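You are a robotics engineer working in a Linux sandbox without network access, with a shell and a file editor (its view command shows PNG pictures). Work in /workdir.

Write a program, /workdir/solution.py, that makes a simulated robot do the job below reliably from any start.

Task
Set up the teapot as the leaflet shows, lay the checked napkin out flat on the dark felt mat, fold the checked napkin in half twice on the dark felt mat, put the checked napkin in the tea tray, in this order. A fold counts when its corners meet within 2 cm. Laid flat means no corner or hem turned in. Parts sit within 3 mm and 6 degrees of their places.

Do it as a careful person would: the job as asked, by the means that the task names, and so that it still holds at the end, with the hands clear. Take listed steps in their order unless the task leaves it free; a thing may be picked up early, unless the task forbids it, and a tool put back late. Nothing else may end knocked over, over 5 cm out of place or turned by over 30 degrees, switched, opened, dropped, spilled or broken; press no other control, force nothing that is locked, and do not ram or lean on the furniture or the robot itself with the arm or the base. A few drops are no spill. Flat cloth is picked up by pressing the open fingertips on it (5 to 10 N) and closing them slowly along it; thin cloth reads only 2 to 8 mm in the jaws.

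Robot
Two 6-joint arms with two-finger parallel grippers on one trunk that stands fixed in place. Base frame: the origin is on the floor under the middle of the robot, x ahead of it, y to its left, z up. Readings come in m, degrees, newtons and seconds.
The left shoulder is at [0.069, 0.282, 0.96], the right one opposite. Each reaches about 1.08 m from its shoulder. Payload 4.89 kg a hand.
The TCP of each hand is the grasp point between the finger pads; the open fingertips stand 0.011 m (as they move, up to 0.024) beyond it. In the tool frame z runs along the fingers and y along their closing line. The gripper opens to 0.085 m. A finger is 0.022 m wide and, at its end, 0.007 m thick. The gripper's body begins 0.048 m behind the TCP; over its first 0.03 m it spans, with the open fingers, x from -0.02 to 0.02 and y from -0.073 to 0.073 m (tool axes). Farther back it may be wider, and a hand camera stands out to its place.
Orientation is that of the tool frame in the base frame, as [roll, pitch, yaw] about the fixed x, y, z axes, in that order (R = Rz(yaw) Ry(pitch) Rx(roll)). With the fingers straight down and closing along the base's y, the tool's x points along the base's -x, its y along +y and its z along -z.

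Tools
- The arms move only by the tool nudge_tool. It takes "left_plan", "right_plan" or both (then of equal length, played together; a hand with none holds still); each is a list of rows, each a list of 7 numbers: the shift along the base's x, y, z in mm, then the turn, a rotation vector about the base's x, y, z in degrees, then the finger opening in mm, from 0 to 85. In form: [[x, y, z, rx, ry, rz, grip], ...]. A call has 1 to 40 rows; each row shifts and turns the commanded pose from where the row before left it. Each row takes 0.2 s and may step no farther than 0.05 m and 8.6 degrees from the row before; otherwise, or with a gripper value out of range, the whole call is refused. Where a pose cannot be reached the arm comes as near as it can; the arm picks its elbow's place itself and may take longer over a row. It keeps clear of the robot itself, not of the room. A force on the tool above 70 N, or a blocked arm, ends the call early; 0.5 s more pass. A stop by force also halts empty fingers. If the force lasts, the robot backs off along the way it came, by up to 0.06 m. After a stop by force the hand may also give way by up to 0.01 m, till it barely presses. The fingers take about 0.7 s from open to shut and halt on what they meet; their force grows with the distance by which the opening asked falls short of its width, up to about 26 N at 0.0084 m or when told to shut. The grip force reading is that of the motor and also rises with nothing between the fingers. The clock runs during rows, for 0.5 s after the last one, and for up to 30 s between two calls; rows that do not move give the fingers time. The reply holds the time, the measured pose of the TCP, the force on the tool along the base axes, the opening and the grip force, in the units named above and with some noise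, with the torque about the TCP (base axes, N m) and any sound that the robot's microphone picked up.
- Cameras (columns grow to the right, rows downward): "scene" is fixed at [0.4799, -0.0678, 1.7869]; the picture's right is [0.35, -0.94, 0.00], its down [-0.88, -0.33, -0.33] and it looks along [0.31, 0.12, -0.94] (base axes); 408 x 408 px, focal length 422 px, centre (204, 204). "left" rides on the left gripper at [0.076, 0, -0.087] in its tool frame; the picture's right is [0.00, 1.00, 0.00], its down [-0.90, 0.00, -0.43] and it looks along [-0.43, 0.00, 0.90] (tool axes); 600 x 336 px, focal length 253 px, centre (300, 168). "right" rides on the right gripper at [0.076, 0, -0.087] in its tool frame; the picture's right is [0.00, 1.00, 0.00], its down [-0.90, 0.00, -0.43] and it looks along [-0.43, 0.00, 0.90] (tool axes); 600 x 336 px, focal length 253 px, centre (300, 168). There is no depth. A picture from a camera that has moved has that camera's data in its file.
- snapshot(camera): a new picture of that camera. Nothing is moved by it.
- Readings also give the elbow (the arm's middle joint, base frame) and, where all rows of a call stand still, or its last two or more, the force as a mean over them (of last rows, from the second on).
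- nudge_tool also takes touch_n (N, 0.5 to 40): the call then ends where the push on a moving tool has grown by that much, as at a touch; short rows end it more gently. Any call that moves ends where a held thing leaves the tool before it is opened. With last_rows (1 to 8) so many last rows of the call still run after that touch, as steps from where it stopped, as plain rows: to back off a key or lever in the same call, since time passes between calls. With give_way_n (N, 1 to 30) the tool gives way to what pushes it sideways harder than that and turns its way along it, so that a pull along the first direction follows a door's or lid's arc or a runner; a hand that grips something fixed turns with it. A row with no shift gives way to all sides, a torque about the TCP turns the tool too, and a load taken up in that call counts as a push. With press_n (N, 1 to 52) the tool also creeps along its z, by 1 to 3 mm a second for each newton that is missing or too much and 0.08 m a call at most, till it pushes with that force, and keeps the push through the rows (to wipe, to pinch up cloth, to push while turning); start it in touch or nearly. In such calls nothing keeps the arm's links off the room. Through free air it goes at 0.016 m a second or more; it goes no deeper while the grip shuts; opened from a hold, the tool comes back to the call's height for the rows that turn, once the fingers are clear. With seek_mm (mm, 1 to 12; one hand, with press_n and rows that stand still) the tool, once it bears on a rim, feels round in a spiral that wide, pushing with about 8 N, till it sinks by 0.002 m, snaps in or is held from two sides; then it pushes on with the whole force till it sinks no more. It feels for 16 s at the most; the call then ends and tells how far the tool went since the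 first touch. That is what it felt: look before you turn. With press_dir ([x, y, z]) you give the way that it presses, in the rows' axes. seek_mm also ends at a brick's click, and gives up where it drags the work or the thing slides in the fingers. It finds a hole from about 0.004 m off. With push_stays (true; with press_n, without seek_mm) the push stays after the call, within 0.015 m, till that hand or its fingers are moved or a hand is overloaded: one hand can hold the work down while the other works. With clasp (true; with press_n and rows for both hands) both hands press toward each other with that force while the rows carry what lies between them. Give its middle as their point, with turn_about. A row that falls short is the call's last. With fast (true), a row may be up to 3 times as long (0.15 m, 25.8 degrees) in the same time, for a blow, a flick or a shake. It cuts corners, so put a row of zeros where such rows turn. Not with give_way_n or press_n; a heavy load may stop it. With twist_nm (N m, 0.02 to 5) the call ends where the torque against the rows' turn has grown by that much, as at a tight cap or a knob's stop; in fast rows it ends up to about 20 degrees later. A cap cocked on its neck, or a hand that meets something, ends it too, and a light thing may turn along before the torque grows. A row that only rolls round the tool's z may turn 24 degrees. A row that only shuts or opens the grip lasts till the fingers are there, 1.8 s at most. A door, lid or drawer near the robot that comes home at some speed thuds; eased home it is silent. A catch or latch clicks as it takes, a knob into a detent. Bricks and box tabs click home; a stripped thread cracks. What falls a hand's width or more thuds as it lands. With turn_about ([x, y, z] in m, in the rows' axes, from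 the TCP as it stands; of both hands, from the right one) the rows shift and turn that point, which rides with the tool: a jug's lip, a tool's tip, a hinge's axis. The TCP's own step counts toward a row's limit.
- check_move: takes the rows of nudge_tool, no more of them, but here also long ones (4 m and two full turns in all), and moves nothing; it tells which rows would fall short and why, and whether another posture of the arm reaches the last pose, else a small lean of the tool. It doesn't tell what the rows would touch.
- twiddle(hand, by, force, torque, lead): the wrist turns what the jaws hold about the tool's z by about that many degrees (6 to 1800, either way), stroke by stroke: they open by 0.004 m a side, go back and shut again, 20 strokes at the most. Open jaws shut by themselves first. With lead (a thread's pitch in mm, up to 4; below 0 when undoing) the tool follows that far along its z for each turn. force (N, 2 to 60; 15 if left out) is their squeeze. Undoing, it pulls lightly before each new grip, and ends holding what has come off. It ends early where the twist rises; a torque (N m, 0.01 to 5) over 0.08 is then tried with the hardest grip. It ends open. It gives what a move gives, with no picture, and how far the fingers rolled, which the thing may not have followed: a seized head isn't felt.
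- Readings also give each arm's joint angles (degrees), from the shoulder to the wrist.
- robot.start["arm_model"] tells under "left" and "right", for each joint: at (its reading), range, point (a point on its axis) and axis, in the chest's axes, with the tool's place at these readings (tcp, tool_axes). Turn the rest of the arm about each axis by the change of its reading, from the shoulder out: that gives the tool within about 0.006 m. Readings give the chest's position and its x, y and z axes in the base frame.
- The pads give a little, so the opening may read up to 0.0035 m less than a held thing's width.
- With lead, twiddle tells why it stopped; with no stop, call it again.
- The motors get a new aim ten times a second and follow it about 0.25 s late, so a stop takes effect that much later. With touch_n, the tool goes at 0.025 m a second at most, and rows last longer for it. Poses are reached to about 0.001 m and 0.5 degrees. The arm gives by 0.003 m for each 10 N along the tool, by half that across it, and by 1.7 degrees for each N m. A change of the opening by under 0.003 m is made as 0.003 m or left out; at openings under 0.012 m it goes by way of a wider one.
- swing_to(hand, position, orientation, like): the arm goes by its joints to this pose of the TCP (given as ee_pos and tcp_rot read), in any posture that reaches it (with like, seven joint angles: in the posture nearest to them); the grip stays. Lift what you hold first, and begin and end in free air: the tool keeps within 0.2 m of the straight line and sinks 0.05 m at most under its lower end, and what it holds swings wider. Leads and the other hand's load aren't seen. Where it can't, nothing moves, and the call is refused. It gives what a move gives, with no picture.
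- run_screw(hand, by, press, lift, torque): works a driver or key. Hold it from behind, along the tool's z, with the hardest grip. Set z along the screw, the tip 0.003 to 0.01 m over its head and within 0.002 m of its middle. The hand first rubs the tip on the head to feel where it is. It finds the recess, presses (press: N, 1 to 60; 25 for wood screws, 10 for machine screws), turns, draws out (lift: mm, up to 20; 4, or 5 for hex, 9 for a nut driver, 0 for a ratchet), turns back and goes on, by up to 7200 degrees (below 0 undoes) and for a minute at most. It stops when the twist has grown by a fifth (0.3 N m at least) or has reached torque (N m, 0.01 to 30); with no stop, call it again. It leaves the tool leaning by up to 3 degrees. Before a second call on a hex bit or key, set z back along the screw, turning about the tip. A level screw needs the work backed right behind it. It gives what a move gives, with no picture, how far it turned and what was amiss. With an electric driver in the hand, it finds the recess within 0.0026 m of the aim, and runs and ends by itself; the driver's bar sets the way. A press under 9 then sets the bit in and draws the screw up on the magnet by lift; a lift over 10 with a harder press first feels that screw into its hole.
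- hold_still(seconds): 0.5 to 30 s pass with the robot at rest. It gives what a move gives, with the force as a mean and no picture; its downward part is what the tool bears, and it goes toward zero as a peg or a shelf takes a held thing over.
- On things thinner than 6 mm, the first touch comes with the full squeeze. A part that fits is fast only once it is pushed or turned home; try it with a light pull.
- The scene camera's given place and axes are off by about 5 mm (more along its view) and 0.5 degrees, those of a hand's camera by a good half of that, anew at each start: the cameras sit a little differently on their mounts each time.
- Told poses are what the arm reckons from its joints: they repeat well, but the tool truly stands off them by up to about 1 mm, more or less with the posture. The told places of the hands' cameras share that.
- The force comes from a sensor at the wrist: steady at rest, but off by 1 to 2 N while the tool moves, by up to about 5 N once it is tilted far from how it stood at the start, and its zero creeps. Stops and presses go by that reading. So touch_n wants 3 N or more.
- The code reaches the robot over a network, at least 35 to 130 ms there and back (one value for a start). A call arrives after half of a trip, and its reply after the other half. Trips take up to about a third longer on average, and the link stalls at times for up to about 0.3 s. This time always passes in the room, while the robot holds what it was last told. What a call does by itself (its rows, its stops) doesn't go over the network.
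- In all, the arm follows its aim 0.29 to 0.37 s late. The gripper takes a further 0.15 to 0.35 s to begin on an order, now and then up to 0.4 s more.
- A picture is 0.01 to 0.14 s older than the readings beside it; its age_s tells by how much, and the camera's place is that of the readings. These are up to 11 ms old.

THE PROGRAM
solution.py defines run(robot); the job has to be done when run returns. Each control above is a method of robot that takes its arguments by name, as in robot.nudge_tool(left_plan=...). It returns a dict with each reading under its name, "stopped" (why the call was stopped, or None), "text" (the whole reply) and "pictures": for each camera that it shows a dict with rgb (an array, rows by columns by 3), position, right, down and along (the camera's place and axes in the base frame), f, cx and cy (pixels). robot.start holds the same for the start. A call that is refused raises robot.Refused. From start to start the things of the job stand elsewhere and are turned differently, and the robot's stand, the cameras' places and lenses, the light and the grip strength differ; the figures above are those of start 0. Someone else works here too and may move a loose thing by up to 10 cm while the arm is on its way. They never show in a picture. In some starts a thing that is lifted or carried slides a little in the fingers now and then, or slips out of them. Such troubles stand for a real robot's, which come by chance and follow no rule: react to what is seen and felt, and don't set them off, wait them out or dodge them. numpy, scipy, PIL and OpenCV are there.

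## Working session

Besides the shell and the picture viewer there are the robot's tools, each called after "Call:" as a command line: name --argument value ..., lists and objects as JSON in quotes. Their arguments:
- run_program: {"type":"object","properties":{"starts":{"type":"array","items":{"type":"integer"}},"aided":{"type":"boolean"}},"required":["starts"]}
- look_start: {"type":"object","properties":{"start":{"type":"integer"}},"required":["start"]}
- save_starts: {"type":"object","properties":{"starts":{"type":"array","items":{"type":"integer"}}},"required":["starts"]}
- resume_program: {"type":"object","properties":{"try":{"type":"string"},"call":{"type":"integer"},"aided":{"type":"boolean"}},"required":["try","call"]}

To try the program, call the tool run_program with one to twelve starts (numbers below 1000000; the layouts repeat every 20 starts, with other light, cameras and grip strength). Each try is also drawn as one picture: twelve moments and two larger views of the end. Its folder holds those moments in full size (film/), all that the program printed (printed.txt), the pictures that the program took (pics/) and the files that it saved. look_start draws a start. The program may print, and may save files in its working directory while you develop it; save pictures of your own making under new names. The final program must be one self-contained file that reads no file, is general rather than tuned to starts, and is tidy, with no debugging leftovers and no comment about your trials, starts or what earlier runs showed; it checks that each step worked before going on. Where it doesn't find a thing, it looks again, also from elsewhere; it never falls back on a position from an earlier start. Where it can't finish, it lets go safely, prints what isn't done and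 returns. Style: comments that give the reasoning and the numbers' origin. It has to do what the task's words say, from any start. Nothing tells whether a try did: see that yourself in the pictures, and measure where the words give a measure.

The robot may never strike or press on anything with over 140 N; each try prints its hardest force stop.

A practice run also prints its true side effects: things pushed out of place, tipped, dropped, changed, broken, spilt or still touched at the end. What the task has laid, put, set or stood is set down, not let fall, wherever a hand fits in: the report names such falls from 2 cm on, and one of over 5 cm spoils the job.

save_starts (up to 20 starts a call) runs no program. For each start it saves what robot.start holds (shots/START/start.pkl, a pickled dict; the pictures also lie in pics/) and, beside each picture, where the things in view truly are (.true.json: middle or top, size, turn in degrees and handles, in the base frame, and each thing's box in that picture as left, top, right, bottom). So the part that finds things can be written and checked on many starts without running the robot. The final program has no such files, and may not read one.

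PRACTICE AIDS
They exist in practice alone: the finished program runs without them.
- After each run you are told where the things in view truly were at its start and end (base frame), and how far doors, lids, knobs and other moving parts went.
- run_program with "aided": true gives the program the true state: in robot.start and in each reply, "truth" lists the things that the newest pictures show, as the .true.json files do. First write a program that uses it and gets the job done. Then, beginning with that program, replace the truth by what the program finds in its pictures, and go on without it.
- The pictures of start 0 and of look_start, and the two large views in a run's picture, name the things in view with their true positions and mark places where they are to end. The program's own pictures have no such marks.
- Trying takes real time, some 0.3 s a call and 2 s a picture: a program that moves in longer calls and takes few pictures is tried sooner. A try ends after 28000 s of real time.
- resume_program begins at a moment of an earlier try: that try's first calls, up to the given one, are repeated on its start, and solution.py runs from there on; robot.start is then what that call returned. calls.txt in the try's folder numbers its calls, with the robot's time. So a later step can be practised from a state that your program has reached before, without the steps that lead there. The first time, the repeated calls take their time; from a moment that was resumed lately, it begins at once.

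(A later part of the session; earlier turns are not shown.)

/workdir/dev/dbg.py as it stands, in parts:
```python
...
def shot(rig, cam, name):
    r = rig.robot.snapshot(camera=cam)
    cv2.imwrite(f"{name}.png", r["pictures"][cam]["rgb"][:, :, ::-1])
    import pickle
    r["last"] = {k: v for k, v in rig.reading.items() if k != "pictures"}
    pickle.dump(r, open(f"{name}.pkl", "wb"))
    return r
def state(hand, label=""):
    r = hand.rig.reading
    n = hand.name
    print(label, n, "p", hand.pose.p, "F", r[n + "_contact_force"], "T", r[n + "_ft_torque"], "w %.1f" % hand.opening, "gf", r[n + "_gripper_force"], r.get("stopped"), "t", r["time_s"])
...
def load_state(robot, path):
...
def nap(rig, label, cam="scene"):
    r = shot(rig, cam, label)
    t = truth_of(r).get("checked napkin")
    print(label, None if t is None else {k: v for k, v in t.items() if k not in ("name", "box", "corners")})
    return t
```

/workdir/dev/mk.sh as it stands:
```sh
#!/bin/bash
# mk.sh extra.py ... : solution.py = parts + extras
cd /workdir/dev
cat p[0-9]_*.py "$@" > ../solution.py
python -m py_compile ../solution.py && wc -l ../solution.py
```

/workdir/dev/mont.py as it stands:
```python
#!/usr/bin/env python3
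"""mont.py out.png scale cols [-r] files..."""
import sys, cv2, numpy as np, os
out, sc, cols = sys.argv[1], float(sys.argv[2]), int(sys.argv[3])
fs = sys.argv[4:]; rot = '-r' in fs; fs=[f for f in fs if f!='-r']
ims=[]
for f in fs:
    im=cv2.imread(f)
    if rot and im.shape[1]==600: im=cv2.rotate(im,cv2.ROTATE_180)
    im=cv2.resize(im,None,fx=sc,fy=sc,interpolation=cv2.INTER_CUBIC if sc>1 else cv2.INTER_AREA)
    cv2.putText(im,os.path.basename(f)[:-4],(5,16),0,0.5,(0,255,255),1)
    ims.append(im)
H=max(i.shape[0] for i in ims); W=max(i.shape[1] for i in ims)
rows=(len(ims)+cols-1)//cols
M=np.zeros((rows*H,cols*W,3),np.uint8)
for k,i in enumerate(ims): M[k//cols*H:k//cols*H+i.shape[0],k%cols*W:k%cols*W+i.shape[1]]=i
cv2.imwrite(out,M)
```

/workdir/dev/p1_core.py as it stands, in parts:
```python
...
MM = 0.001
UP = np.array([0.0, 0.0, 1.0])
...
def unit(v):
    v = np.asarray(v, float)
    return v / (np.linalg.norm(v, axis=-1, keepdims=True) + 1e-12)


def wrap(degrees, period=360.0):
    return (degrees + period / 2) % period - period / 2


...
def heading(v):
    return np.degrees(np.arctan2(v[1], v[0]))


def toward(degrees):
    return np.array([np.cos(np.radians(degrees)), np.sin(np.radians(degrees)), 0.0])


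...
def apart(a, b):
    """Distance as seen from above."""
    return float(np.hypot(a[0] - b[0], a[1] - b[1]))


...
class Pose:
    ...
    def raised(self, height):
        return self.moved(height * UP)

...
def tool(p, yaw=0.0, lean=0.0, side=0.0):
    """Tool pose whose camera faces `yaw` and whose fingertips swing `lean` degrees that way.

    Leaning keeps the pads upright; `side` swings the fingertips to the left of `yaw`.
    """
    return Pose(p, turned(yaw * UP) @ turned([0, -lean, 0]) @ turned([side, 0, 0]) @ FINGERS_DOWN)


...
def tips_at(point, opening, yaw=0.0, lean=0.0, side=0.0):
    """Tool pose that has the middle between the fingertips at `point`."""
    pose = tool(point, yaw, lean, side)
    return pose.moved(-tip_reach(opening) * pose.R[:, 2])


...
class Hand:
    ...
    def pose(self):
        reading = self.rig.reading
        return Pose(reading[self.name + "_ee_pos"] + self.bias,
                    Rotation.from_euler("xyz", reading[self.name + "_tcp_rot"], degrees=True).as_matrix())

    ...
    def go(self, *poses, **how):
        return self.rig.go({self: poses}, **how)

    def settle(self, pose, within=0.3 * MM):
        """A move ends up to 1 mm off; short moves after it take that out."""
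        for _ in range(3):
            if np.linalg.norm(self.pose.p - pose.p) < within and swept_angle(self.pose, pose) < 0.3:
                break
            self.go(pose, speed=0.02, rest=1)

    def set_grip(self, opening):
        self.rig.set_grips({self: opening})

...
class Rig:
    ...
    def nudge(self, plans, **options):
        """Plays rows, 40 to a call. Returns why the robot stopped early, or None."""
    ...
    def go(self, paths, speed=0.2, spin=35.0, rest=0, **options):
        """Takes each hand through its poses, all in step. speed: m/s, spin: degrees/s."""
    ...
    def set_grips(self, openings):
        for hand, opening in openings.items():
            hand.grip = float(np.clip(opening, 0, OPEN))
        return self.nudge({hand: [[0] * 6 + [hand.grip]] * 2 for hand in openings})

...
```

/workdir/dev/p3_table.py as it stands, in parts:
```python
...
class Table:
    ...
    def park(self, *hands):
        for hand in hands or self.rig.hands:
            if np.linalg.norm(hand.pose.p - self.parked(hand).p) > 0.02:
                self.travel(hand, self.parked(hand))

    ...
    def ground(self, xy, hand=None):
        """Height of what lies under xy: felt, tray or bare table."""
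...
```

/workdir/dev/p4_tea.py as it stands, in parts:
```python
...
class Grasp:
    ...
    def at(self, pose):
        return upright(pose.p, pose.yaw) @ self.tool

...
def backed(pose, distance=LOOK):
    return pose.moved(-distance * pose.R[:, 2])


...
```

Call:
resume_program --try "009_start1" --call 171 --aided true

```text
start 1: the program ran to its end; ended at 334 s after 23 calls; force stops 0; side effects: wj napkin is still touched; picture: runs/010_start1/film.png
truly, at the start (base frame, m): tealight glass middle [0.716, -0.19, 0.749], turned 104.0 degrees; tealight middle [0.701, -0.1, 0.751], turned 128.0 degrees; warmer cross middle [0.724, 0.044, 0.75], turned -48.0 degrees; teapot middle [0.907, 0.044, 0.781], turned 112.0 degrees; tea infuser middle [0.791, -0.19, 0.773], turned -86.0 degrees; teapot lid middle [0.853, -0.113, 0.759], turned 176.0 degrees; checked napkin middle [0.797, 0.299, 0.758], its own corners [[0.742, 0.395, 0.757], [0.775, 0.283, 0.741], [0.828, 0.185, 0.741], [0.843, 0.395, 0.741]], 33% lying open; dark felt mat top [0.828, -0.03, 0.743], turned 180.0 degrees; tea tray top [0.843, -0.36, 0.746], turned 180.0 degrees; tea tray middle [0.843, -0.36, 0.752], turned -90.0 degrees
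truly, at the end (base frame, m): tealight glass middle [0.97, -0.36, 0.758], turned 74.0 degrees; tealight middle [0.97, -0.36, 0.764], turned 105.0 degrees; warmer cross middle [0.97, -0.361, 0.789], turned -90.0 degrees; teapot middle [0.97, -0.358, 0.834], turned -90.0 degrees; tea infuser middle [0.971, -0.359, 0.852], turned -100.0 degrees; teapot lid middle [0.972, -0.359, 0.891], turned 159.0 degrees; checked napkin middle [0.694, 0.07, 1.043], its own corners [[0.735, 0.106, 0.869], [0.7, 0.014, 1.012], [0.75, 0.063, 1.197], [0.691, 0.046, 0.951]], 11% lying open; dark felt mat top [0.828, -0.03, 0.743], turned 180.0 degrees; tea tray top [0.843, -0.36, 0.746], turned 180.0 degrees; tea tray middle [0.843, -0.36, 0.752], turned -90.0 degrees; tea warmer middle [0.971, -0.36, 0.768], turned -90.0 degrees
s0 {'centre': [0.797, 0.299, 0.758], 'top_z': 0.807, 'own_corners': [[0.742, 0.395, 0.757], [0.775, 0.283, 0.741], [0.828, 0.185, 0.741], [0.843, 0.395, 0.741]], 'lies_open': 0.33}
above left p [0.8229 0.2025 0.7676] F [-0.4, 0.3, 0.8] T [-0.04, -0.04, 0.02] w 40.0 gf 0.0 None t 317.9
pinched left p [0.8235 0.2016 0.7647] F [0.4, 0.4, 5.8] T [-0.08, -0.02, 0.0] w 1.7 gf 21.4 None t 323.6
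time_s: 323.6
left_ee_pos: [0.8248, 0.202, 0.7649]
left_tcp_rot: [179.6, 0.1, 105.2]
left_contact_force: [0.4, 0.4, 5.8]
left_mean force: [0.5, 0.4, 6.14]
left_ft_torque: [-0.08, -0.02, 0.0]
left_grip_width: 0.0017
left_gripper_force: 21.4
left_joint angles: [6.2, 54.5, 0.0, 66.4, 121.2, 90.1, -68.6]
left_elbow: [0.4028, 0.3762, 1.207]
right_ee_pos: [0.4186, -0.4499, 1.0094]
right_tcp_rot: [179.9, 0.2, -179.6]
right_contact_force: [0.2, 0.0, -0.2]
right_mean force: [0.34, -0.16, -0.26]
right_ft_torque: [0.01, 0.03, 0.0]
right_grip_width: 0.0291
right_gripper_force: 0.1
right_joint angles: [-26.7, -19.7, 0.0, 125.8, 106.2, 89.8, -27.1]
right_elbow: [-0.065, -0.349, 1.3601]
left joints allow a turn about the tool's z of: [100.0, -240.0]
chest position: [-0.0001, -0.0, 0.9601]
chest axes: [[1.0, 0.0, 0.0001], [0.0, 1.0, 0.0], [-0.0001, 0.0, 1.0]]
up left p [0.8232 0.2019 0.8112] F [0.1, 0.3, 0.4] T [-0.06, 0.02, -0.03] w 1.7 gf 20.9 None t 325.9
high left p [0.725  0.0622 1.222 ] F [0.2, -0.1, 0.3] T [0.01, 0.04, -0.03] w 1.7 gf 21.4 None t 330.9
s1 {'centre': [0.696, 0.073, 1.043], 'top_z': 1.221, 'own_corners': [[0.737, 0.117, 0.871], [0.705, 0.015, 1.012], [0.75, 0.063, 1.198], [0.697, 0.048, 0.952]], 'lies_open': 0.12}
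r1 {'centre': [0.694, 0.07, 1.043], 'top_z': 1.221, 'own_corners': [[0.735, 0.106, 0.869], [0.7, 0.014, 1.012], [0.75, 0.063, 1.197], [0.691, 0.046, 0.951]], 'lies_open': 0.11}
```

```bash
cd /workdir/runs/010_start1; python ../../dev/mont.py ../../v/a.png 1.1 3 -r v0.png v1.png v2.png v3.png v4.png v5.png v6.png s1.png r1.png
```

```text
(no output)
```

View /workdir/v/a.png

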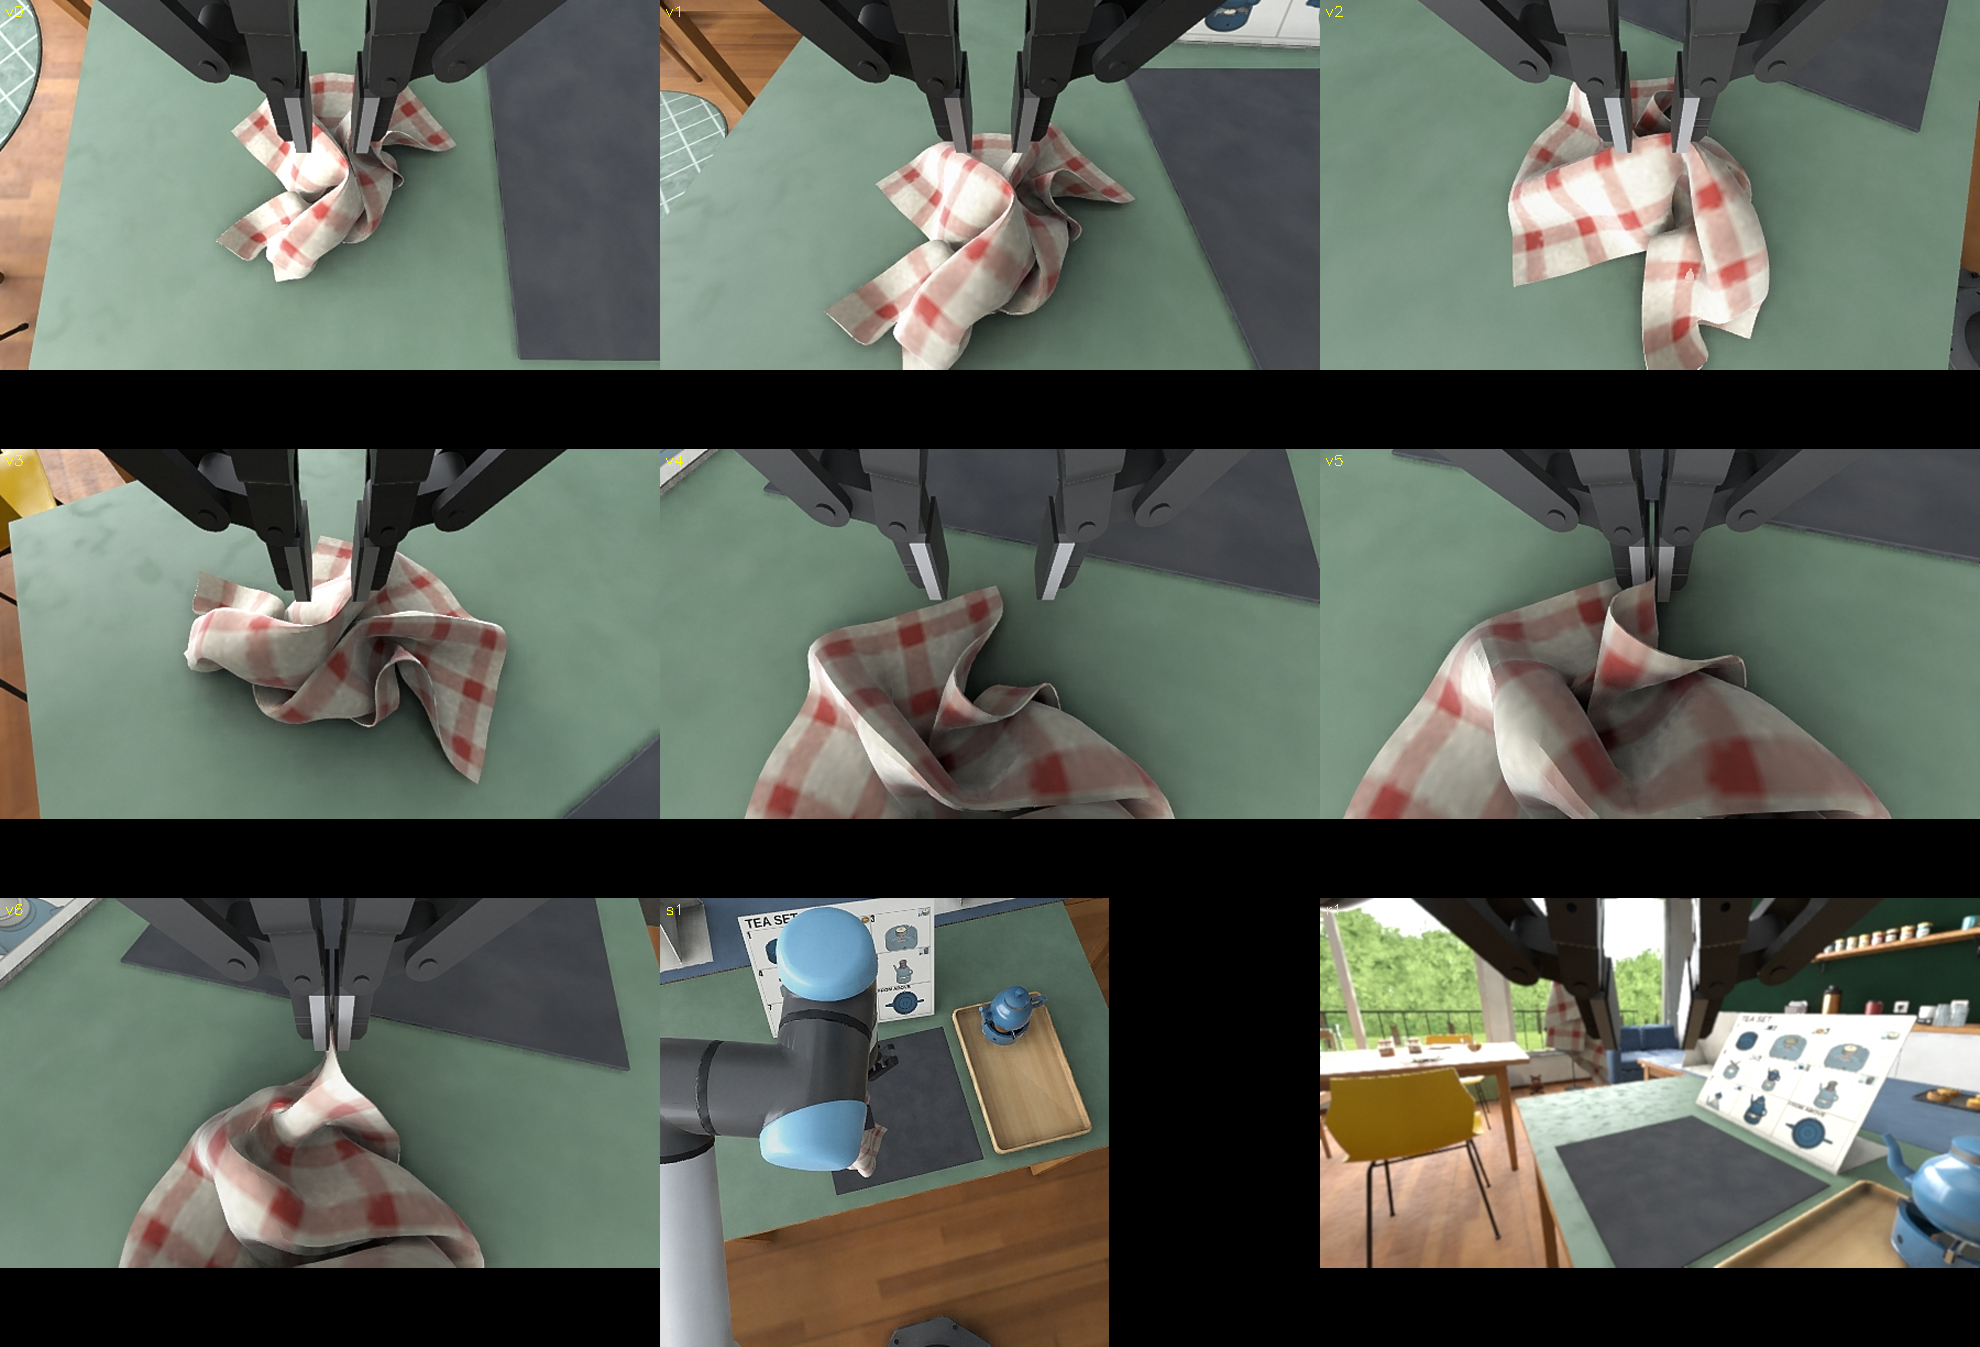

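```bash
cd /workdir/dev; cat > cx.py <<'E'
def pinch(table, hand, point, yaw, lean=0, span=40, press=7, name=None):
    rig = table.rig
    if abs(hand.grip - span) > 1: hand.set_grip(span)
    g = tips_at(at(point, table.ground(point, hand)), span, yaw, lean)
    now = hand.pose
    hand.go(now.raised(max(0, 0.86 - now.p[2])), g.raised(0.07)); hand.go(g.raised(0.02), speed=0.08); hand.settle(g.raised(0.008), 0.5 * MM)
    if name: shot(rig, hand.name, name + "a")
    rows = [[0] * 6 + [span]] * 4 + [[0] * 6 + [w] for w in np.linspace(span - 3, 0, 12)] + [[0] * 7] * 2
    rig.nudge({hand: rows}, press_n=press, press_dir=[0, 0, -1]); hand.grip = 0
    state(hand, "pinched")
    if name: shot(rig, hand.name, name + "b")
def top_view(table, hand, point, name, h=0.2):
    hand.set_grip(85)
    hand.go(tool(at(point, 0.743 + h) + (0.02, 0, 0), 0, -12), rest=1)
    return nap(table.rig, name, hand.name)
E
cat > c2.py <<'E'
def run(robot):
    table = load_state(robot, "/workdir/runs/009_start1/state.pkl"); rig = table.rig
    L, R = rig.left, rig.right
    t = nap(rig, "s0")
    c = np.array(t["centre"]); k = np.array(t["own_corners"][2]); way = unit(at(c - k, 0))
    pinch(table, L, k + 0.02 * way, wrap(heading(way), 180))
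    L.go(L.pose.raised(0.05), speed=0.08)
    L.go(tool((0.76, 0.2, 1.17), -75), speed=0.15, rest=3)
    R.set_grip(85)
    R.go(tool((0.72, -0.16, 1.03), 85, 75), rest=1); nap(rig, "r1", "right")
    R.go(tool((0.45, -0.0, 1.03), 35, 75), rest=1); nap(rig, "r2", "right")
    table.park(R)
    L.go(tool((0.76, 0.2, 1.1), -75), tool((0.78, -0.1, 0.79), -75), tool((0.78, -0.18, 0.775), -75), speed=0.15, rest=1)
    L.set_grip(40); L.go(L.pose.raised(0.1))
    t = top_view(table, L, (0.78, 0.0), "t1")
E
./mk.sh dbg.py cx.py c2.py
```

```text
1288 ../solution.py
```

Call:
resume_program --try "009_start1" --call 171 --aided true

```text
start 1: the program ran to its end; ended at 342 s after 23 calls; force stops 0; side effects: none; picture: runs/011_start1/film.png
truly, at the start (base frame, m): tealight glass middle [0.716, -0.19, 0.749], turned 104.0 degrees; tealight middle [0.701, -0.1, 0.751], turned 128.0 degrees; warmer cross middle [0.724, 0.044, 0.75], turned -48.0 degrees; teapot middle [0.907, 0.044, 0.781], turned 112.0 degrees; tea infuser middle [0.791, -0.19, 0.773], turned -86.0 degrees; teapot lid middle [0.853, -0.113, 0.759], turned 176.0 degrees; checked napkin middle [0.797, 0.299, 0.758], its own corners [[0.742, 0.395, 0.757], [0.775, 0.283, 0.741], [0.828, 0.185, 0.741], [0.843, 0.395, 0.741]], 33% lying open; dark felt mat top [0.828, -0.03, 0.743], turned 180.0 degrees; tea tray top [0.843, -0.36, 0.746], turned 180.0 degrees; tea tray middle [0.843, -0.36, 0.752], turned -90.0 degrees
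truly, at the end (base frame, m): tealight glass middle [0.97, -0.36, 0.758], turned 74.0 degrees; tealight middle [0.97, -0.36, 0.764], turned 105.0 degrees; warmer cross middle [0.97, -0.361, 0.789], turned -90.0 degrees; teapot middle [0.97, -0.358, 0.834], turned -90.0 degrees; tea infuser middle [0.971, -0.359, 0.852], turned -100.0 degrees; teapot lid middle [0.972, -0.359, 0.891], turned 159.0 degrees; checked napkin middle [0.787, 0.015, 0.753], its own corners [[0.794, 0.186, 0.741], [0.697, 0.036, 0.745], [0.774, -0.177, 0.754], [0.717, 0.09, 0.745]], 42% lying open; dark felt mat top [0.828, -0.03, 0.743], turned 180.0 degrees; tea tray top [0.843, -0.36, 0.746], turned 180.0 degrees; tea set leaflet middle [1.158, 0.004, 0.873], turned -95.0 degrees; tea tray middle [0.843, -0.36, 0.752], turned -90.0 degrees; tea warmer middle [0.971, -0.36, 0.768], turned -90.0 degrees
s0 {'centre': [0.797, 0.299, 0.758], 'top_z': 0.807, 'own_corners': [[0.742, 0.395, 0.757], [0.775, 0.283, 0.741], [0.828, 0.185, 0.741], [0.843, 0.395, 0.741]], 'lies_open': 0.33}
pinched left p [0.8237 0.2035 0.7646] F [0.8, 0.4, 5.6] T [-0.1, -0.06, -0.01] w 1.7 gf 12.3 None t 311.3
r1 {'centre': [0.766, 0.229, 0.994], 'top_z': 1.17, 'own_corners': [[0.804, 0.189, 0.822], [0.709, 0.232, 0.959], [0.761, 0.178, 1.139], [0.735, 0.245, 0.904]], 'lies_open': 0.12}
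r2 {'centre': [0.766, 0.229, 0.994], 'top_z': 1.17, 'own_corners': [[0.805, 0.188, 0.822], [0.709, 0.233, 0.959], [0.761, 0.178, 1.139], [0.735, 0.245, 0.904]], 'lies_open': 0.12}
t1 {'centre': [0.787, 0.015, 0.753], 'top_z': 0.775, 'own_corners': [[0.794, 0.186, 0.741], [0.697, 0.036, 0.745], [0.774, -0.177, 0.754], [0.717, 0.09, 0.745]], 'lies_open': 0.42}
```

```bash
cd /workdir/runs/011_start1; python ../../dev/mont.py ../../v/a.png 1.1 3 -r r1.png r2.png t1.png; tail -1 calls.txt
```

```text
194 341.9 s snapshot
```

View /workdir/v/a.png

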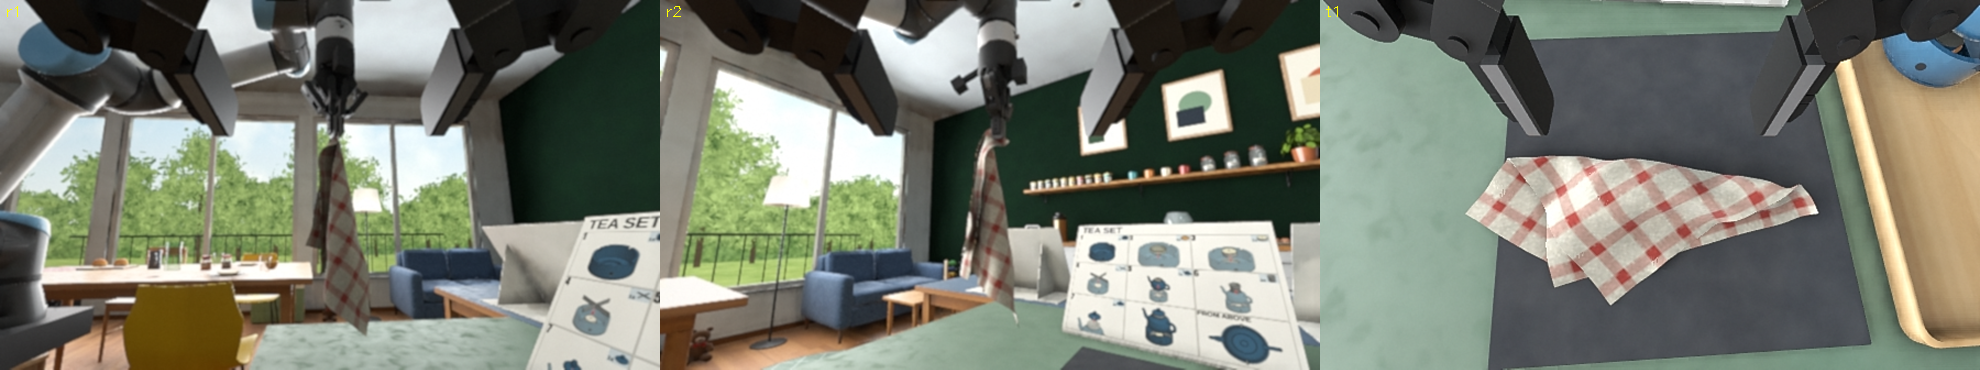

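```bash
cd /workdir/dev; cat > c3.py <<'E'
def run(robot):
    table = load_state(robot, "/workdir/runs/009_start1/state.pkl"); rig = table.rig
    L, R = rig.left, rig.right
    L.grip = R.grip = 85
    t = nap(rig, "t0", "left")
    K = np.array(t["own_corners"])
    w1 = toward(5); w2 = toward(75)
    pinch(table, R, K[2] + 0.02 * w2, -105, name="pr")
    pinch(table, L, K[1] + 0.02 * w1, 5, name="pl")
    rig.go({h: [h.pose.raised(0.04)] for h in (L, R)}, speed=0.08)
    def both(x, z, half, lean=0, **kw):
        rig.go({L: [tool((x, -0.03 + half, z), 0, lean)], R: [tool((x, -0.03 - half, z), 0, lean)]}, **kw)
    both(0.72, 1.1, 0.09, speed=0.15, rest=2); state(L); state(R)
    for half in (0.095, 0.1, 0.104):
        both(0.72, 1.1, half, speed=0.02, rest=3); print(half, L.force, R.force, rig.reading["stopped"])
    both(0.72, 1.1, 0.098, speed=0.02)
    nap(rig, "h1", "left"); nap(rig, "h2", "scene")
    both(0.55, 1.08, 0.098); both(0.57, 0.79, 0.098, rest=2); nap(rig, "h3", "scene")
    both(0.75, 0.785, 0.098, speed=0.1)
    both(0.94, 0.775, 0.098, 15, speed=0.1); both(0.94, 0.77, 0.098, 15, speed=0.1)
    rig.set_grips({L: 40, R: 40})
    rig.go({h: [h.pose.raised(0.06)] for h in (L, R)}, speed=0.08)
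    table.park(R)
    top_view(table, L, (0.8, -0.03), "t1")
    table.park(L); nap(rig, "s2")
E
./mk.sh dbg.py cx.py c3.py
```

```text
1298 ../solution.py
```

Call:
resume_program --try "011_start1" --call 194 --aided true

```text
start 1: the program ran to its end; ended at 412 s after 40 calls; force stops 0; side effects: none; picture: runs/012_start1/film.png
truly, at the start (base frame, m): tealight glass middle [0.716, -0.19, 0.749], turned 104.0 degrees; tealight middle [0.701, -0.1, 0.751], turned 128.0 degrees; warmer cross middle [0.724, 0.044, 0.75], turned -48.0 degrees; teapot middle [0.907, 0.044, 0.781], turned 112.0 degrees; tea infuser middle [0.791, -0.19, 0.773], turned -86.0 degrees; teapot lid middle [0.853, -0.113, 0.759], turned 176.0 degrees; checked napkin middle [0.797, 0.299, 0.758], its own corners [[0.742, 0.395, 0.757], [0.775, 0.283, 0.741], [0.828, 0.185, 0.741], [0.843, 0.395, 0.741]], 33% lying open; dark felt mat top [0.828, -0.03, 0.743], turned 180.0 degrees; tea tray top [0.843, -0.36, 0.746], turned 180.0 degrees; tea tray middle [0.843, -0.36, 0.752], turned -90.0 degrees
truly, at the end (base frame, m): tealight glass middle [0.97, -0.36, 0.758], turned 74.0 degrees; warmer cross middle [0.97, -0.361, 0.789], turned -90.0 degrees; teapot middle [0.97, -0.358, 0.834], turned -90.0 degrees; tea infuser middle [0.971, -0.359, 0.852], turned -100.0 degrees; teapot lid middle [0.972, -0.359, 0.891], turned 159.0 degrees; checked napkin middle [0.855, -0.014, 0.747], its own corners [[0.775, 0.151, 0.744], [0.936, 0.086, 0.754], [0.957, -0.137, 0.766], [0.706, -0.116, 0.744]], 78% lying open; dark felt mat top [0.828, -0.03, 0.743], turned 180.0 degrees; tea tray top [0.843, -0.36, 0.746], turned 180.0 degrees
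t0 {'centre': [0.787, 0.015, 0.753], 'top_z': 0.775, 'own_corners': [[0.794, 0.186, 0.741], [0.697, 0.036, 0.745], [0.774, -0.177, 0.754], [0.717, 0.09, 0.745]], 'lies_open': 0.42}
pinched right p [ 0.7794 -0.1574  0.7677] F [-2.7, -0.5, 7.4] T [0.02, 0.19, -0.02] w 8.7 gf 18.4 None t 361.2
pinched left p [0.7175 0.0375 0.7679] F [-1.8, -0.9, 6.6] T [-0.08, -0.04, -0.01] w 1.7 gf 13.1 None t 373.1
 left p [0.7202 0.0606 1.1009] F [-0.3, -0.1, 0.0] T [0.0, -0.04, -0.01] w 1.7 gf 12.8 None t 378.8
 right p [ 0.7189 -0.1211  1.101 ] F [0.4, -0.1, -0.6] T [0.03, 0.05, -0.01] w 2.8 gf 6.1 None t 378.8
0.095 [-0.3  0.5  0.5] [ 0.3  0.1 -0.5] None
0.1 [ 0.2 -0.1  0.1] [ 0.   0.2 -0.5] None
0.104 [-0.3 -0.7  0.5] [ 0.5  0.4 -0.3] None
h1 {'centre': [0.716, -0.028, 0.978], 'top_z': 1.096, 'own_corners': [[0.719, 0.125, 0.871], [0.713, 0.081, 1.054], [0.727, -0.128, 1.096], [0.689, -0.139, 0.839]], 'lies_open': 0.16}
h2 {'centre': [0.717, -0.028, 0.978], 'top_z': 1.096, 'own_corners': [[0.72, 0.125, 0.87], [0.713, 0.082, 1.054], [0.727, -0.128, 1.096], [0.691, -0.139, 0.839]], 'lies_open': 0.16}
h3 {'centre': [0.568, -0.028, 0.668], 'top_z': 0.787, 'own_corners': [[0.568, 0.125, 0.562], [0.564, 0.081, 0.745], [0.578, -0.128, 0.787], [0.543, -0.14, 0.529]], 'lies_open': 0.16}
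t1 {'centre': [0.855, -0.014, 0.747], 'top_z': 0.766, 'own_corners': [[0.775, 0.151, 0.744], [0.936, 0.086, 0.754], [0.957, -0.137, 0.766], [0.706, -0.116, 0.744]], 'lies_open': 0.78}
s2 {'centre': [0.855, -0.014, 0.747], 'top_z': 0.766, 'own_corners': [[0.775, 0.151, 0.744], [0.936, 0.086, 0.754], [0.957, -0.137, 0.766], [0.706, -0.116, 0.744]], 'lies_open': 0.78}
```

```bash
cd /workdir/runs/012_start1; python ../../dev/mont.py ../../v/a.png 1.1 3 -r pra.png prb.png pla.png plb.png h1.png h2.png h3.png t1.png s2.png; tail -1 calls.txt
```

```text
234 411.7 s snapshot
```

View /workdir/v/a.png

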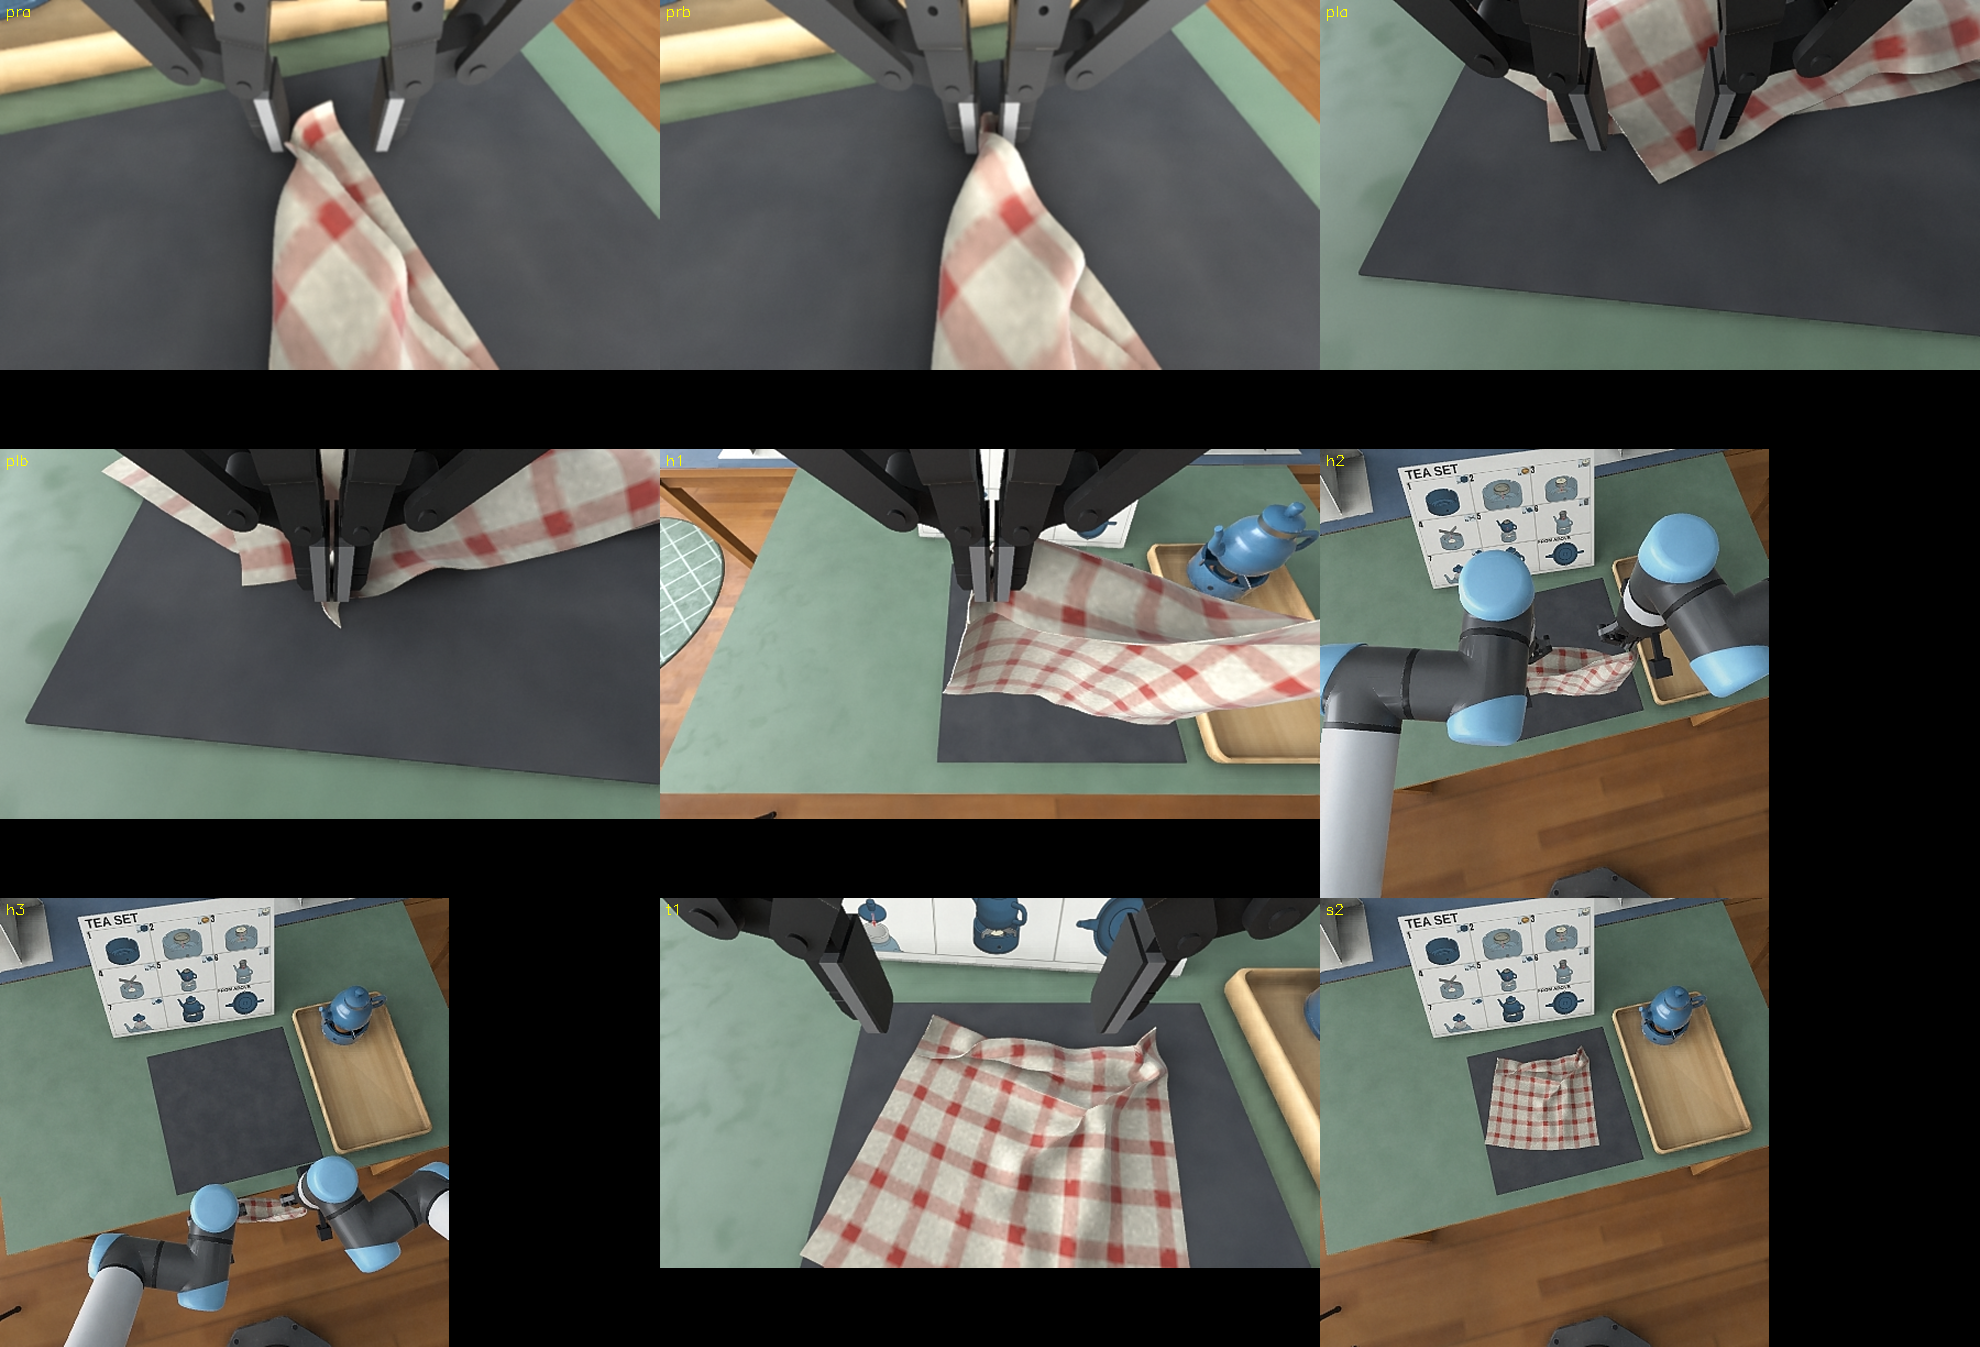

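```bash
cd /workdir/dev; cat > c4.py <<'E'
def run(robot):
    table = load_state(robot, "/workdir/runs/009_start1/state.pkl"); rig = table.rig
    L, R = rig.left, rig.right
    L.grip = 85; R.grip = 40
    t = nap(rig, "t0")
    K = np.array(t["own_corners"])
    hem = unit(at(K[0] - K[3], 0)); inward = np.cross(hem, UP)
    a = heading(hem)
    pinch(table, R, K[3] + 0.013 * hem + 0.022 * inward, a, span=32, name="pr")
    pinch(table, L, K[0] - 0.013 * hem + 0.022 * inward, a - 180, span=32, name="pl")
    rig.go({h: [h.pose.raised(0.04)] for h in (L, R)}, speed=0.08)
    def both(x, z, half, side=0, **kw):
        return rig.go({L: [tool((x, -0.03 + half, z), -90, 0, side)], R: [tool((x, -0.03 - half, z), 90, 0, -side)]}, **kw)
    both(0.78, 1.06, 0.115, 30, speed=0.15, rest=2); state(L); state(R)
    print(both(0.78, 1.06, 0.145, 30, speed=0.01, touch_n=3)); state(L); state(R)
    half = apart(L.pose.p, R.pose.p) / 2; print("half", half)
    half -= 0.001
    nap(rig, "h1", "left"); nap(rig, "h2", "scene")
    both(1.0, 1.07, half, 45, rest=3, speed=0.15); nap(rig, "h3", "scene")
    P = [(0.97, 1.02, 45), (0.9, 0.95, 45), (0.72, 0.785, 45), (0.69, 0.772, 45)]
    rig.go({L: [tool((x, -0.03 + half, z), -90, 0, s) for x, z, s in P], R: [tool((x, -0.03 - half, z), 90, 0, -s) for x, z, s in P]}, speed=0.15)
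    nap(rig, "h4", "left")
    rig.set_grips({L: 20, R: 20})
    rig.go({h: [backed(h.pose, 0.05)] for h in (L, R)}, speed=0.08)
    table.park(R)
    top_view(table, L, (0.8, -0.03), "t1", 0.22)
    table.park(L); nap(rig, "s2")
E
./mk.sh dbg.py cx.py c4.py
```

```text
1300 ../solution.py
```

Call:
resume_program --try "012_start1" --call 234 --aided true

```text
start 1: the program ran to its end; ended at 490 s after 37 calls; force stops 0; side effects: none; picture: runs/013_start1/film.png
truly, at the start (base frame, m): tealight glass middle [0.716, -0.19, 0.749], turned 104.0 degrees; tealight middle [0.701, -0.1, 0.751], turned 128.0 degrees; warmer cross middle [0.724, 0.044, 0.75], turned -48.0 degrees; teapot middle [0.907, 0.044, 0.781], turned 112.0 degrees; tea infuser middle [0.791, -0.19, 0.773], turned -86.0 degrees; teapot lid middle [0.853, -0.113, 0.759], turned 176.0 degrees; checked napkin middle [0.797, 0.299, 0.758], its own corners [[0.742, 0.395, 0.757], [0.775, 0.283, 0.741], [0.828, 0.185, 0.741], [0.843, 0.395, 0.741]], 33% lying open; dark felt mat top [0.828, -0.03, 0.743], turned 180.0 degrees; tea tray top [0.843, -0.36, 0.746], turned 180.0 degrees; tea tray middle [0.843, -0.36, 0.752], turned -90.0 degrees
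truly, at the end (base frame, m): tealight glass middle [0.97, -0.36, 0.758], turned 74.0 degrees; tealight middle [0.97, -0.36, 0.764], turned 105.0 degrees; warmer cross middle [0.97, -0.361, 0.789], turned -90.0 degrees; teapot middle [0.97, -0.358, 0.834], turned -90.0 degrees; tea infuser middle [0.971, -0.359, 0.852], turned -100.0 degrees; teapot lid middle [0.972, -0.359, 0.891], turned 159.0 degrees; checked napkin middle [0.854, -0.014, 0.747], its own corners [[0.773, 0.151, 0.744], [0.931, 0.088, 0.755], [0.957, -0.143, 0.764], [0.705, -0.115, 0.744]], 79% lying open; dark felt mat top [0.828, -0.03, 0.743], turned 180.0 degrees; tea tray top [0.843, -0.36, 0.746], turned 180.0 degrees
t0 {'centre': [0.855, -0.014, 0.747], 'top_z': 0.766, 'own_corners': [[0.775, 0.151, 0.744], [0.936, 0.086, 0.754], [0.957, -0.137, 0.766], [0.706, -0.116, 0.744]], 'lies_open': 0.78}
pinched right p [ 0.7306 -0.1088  0.7687] F [0.8, -1.3, 5.9] T [0.01, 0.02, 0.02] w 1.7 gf 0.1 None t 434.6
pinched left p [0.7939 0.1328 0.7676] F [-0.2, 0.9, 7.7] T [-0.12, 0.01, -0.01] w 1.7 gf 0.1 None t 456.6
 left p [0.7798 0.085  1.0609] F [1.4, -0.1, 0.4] T [0.0, 0.24, -0.01] w 0.0 gf 17.0 None t 460.8
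 right p [ 0.7804 -0.1451  1.0608] F [0.8, 0.4, 1.9] T [-0.04, 0.28, -0.03] w 0.0 gf 17.2 None t 460.8
None
 left p [0.7802 0.1154 1.0594] F [1.3, -0.7, 0.5] T [0.07, 0.21, 0.01] w 0.0 gf 17.6 None t 464.7
 right p [ 0.7805 -0.1751  1.0607] F [1.4, 0.5, 2.5] T [-0.05, 0.4, -0.04] w 0.0 gf 17.1 None t 464.7
half 0.14522183498297014
h1 {'centre': [0.854, -0.014, 0.747], 'top_z': 0.766, 'own_corners': [[0.773, 0.151, 0.744], [0.931, 0.088, 0.755], [0.957, -0.143, 0.764], [0.705, -0.115, 0.744]], 'lies_open': 0.79}
h2 {'centre': [0.854, -0.014, 0.747], 'top_z': 0.766, 'own_corners': [[0.773, 0.151, 0.744], [0.931, 0.088, 0.755], [0.957, -0.143, 0.764], [0.705, -0.115, 0.744]], 'lies_open': 0.79}
h3 {'centre': [0.854, -0.014, 0.747], 'top_z': 0.766, 'own_corners': [[0.773, 0.151, 0.744], [0.931, 0.088, 0.755], [0.957, -0.143, 0.764], [0.705, -0.115, 0.744]], 'lies_open': 0.79}
h4 {'centre': [0.854, -0.014, 0.747], 'top_z': 0.766, 'own_corners': [[0.773, 0.151, 0.744], [0.931, 0.088, 0.755], [0.957, -0.143, 0.764], [0.705, -0.115, 0.744]], 'lies_open': 0.79}
t1 {'centre': [0.854, -0.014, 0.747], 'top_z': 0.766, 'own_corners': [[0.773, 0.151, 0.744], [0.931, 0.088, 0.755], [0.957, -0.143, 0.764], [0.705, -0.115, 0.744]], 'lies_open': 0.79}
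s2 {'centre': [0.854, -0.014, 0.747], 'top_z': 0.766, 'own_corners': [[0.773, 0.151, 0.744], [0.931, 0.088, 0.755], [0.957, -0.143, 0.764], [0.705, -0.115, 0.744]], 'lies_open': 0.79}
```

```bash
cd /workdir/runs/013_start1; python ../../dev/mont.py ../../v/a.png 1.0 3 -r pra.png prb.png pla.png plb.png h1.png h2.png h4.png t1.png s2.png; tail -1 calls.txt
```

```text
271 489.6 s snapshot
```

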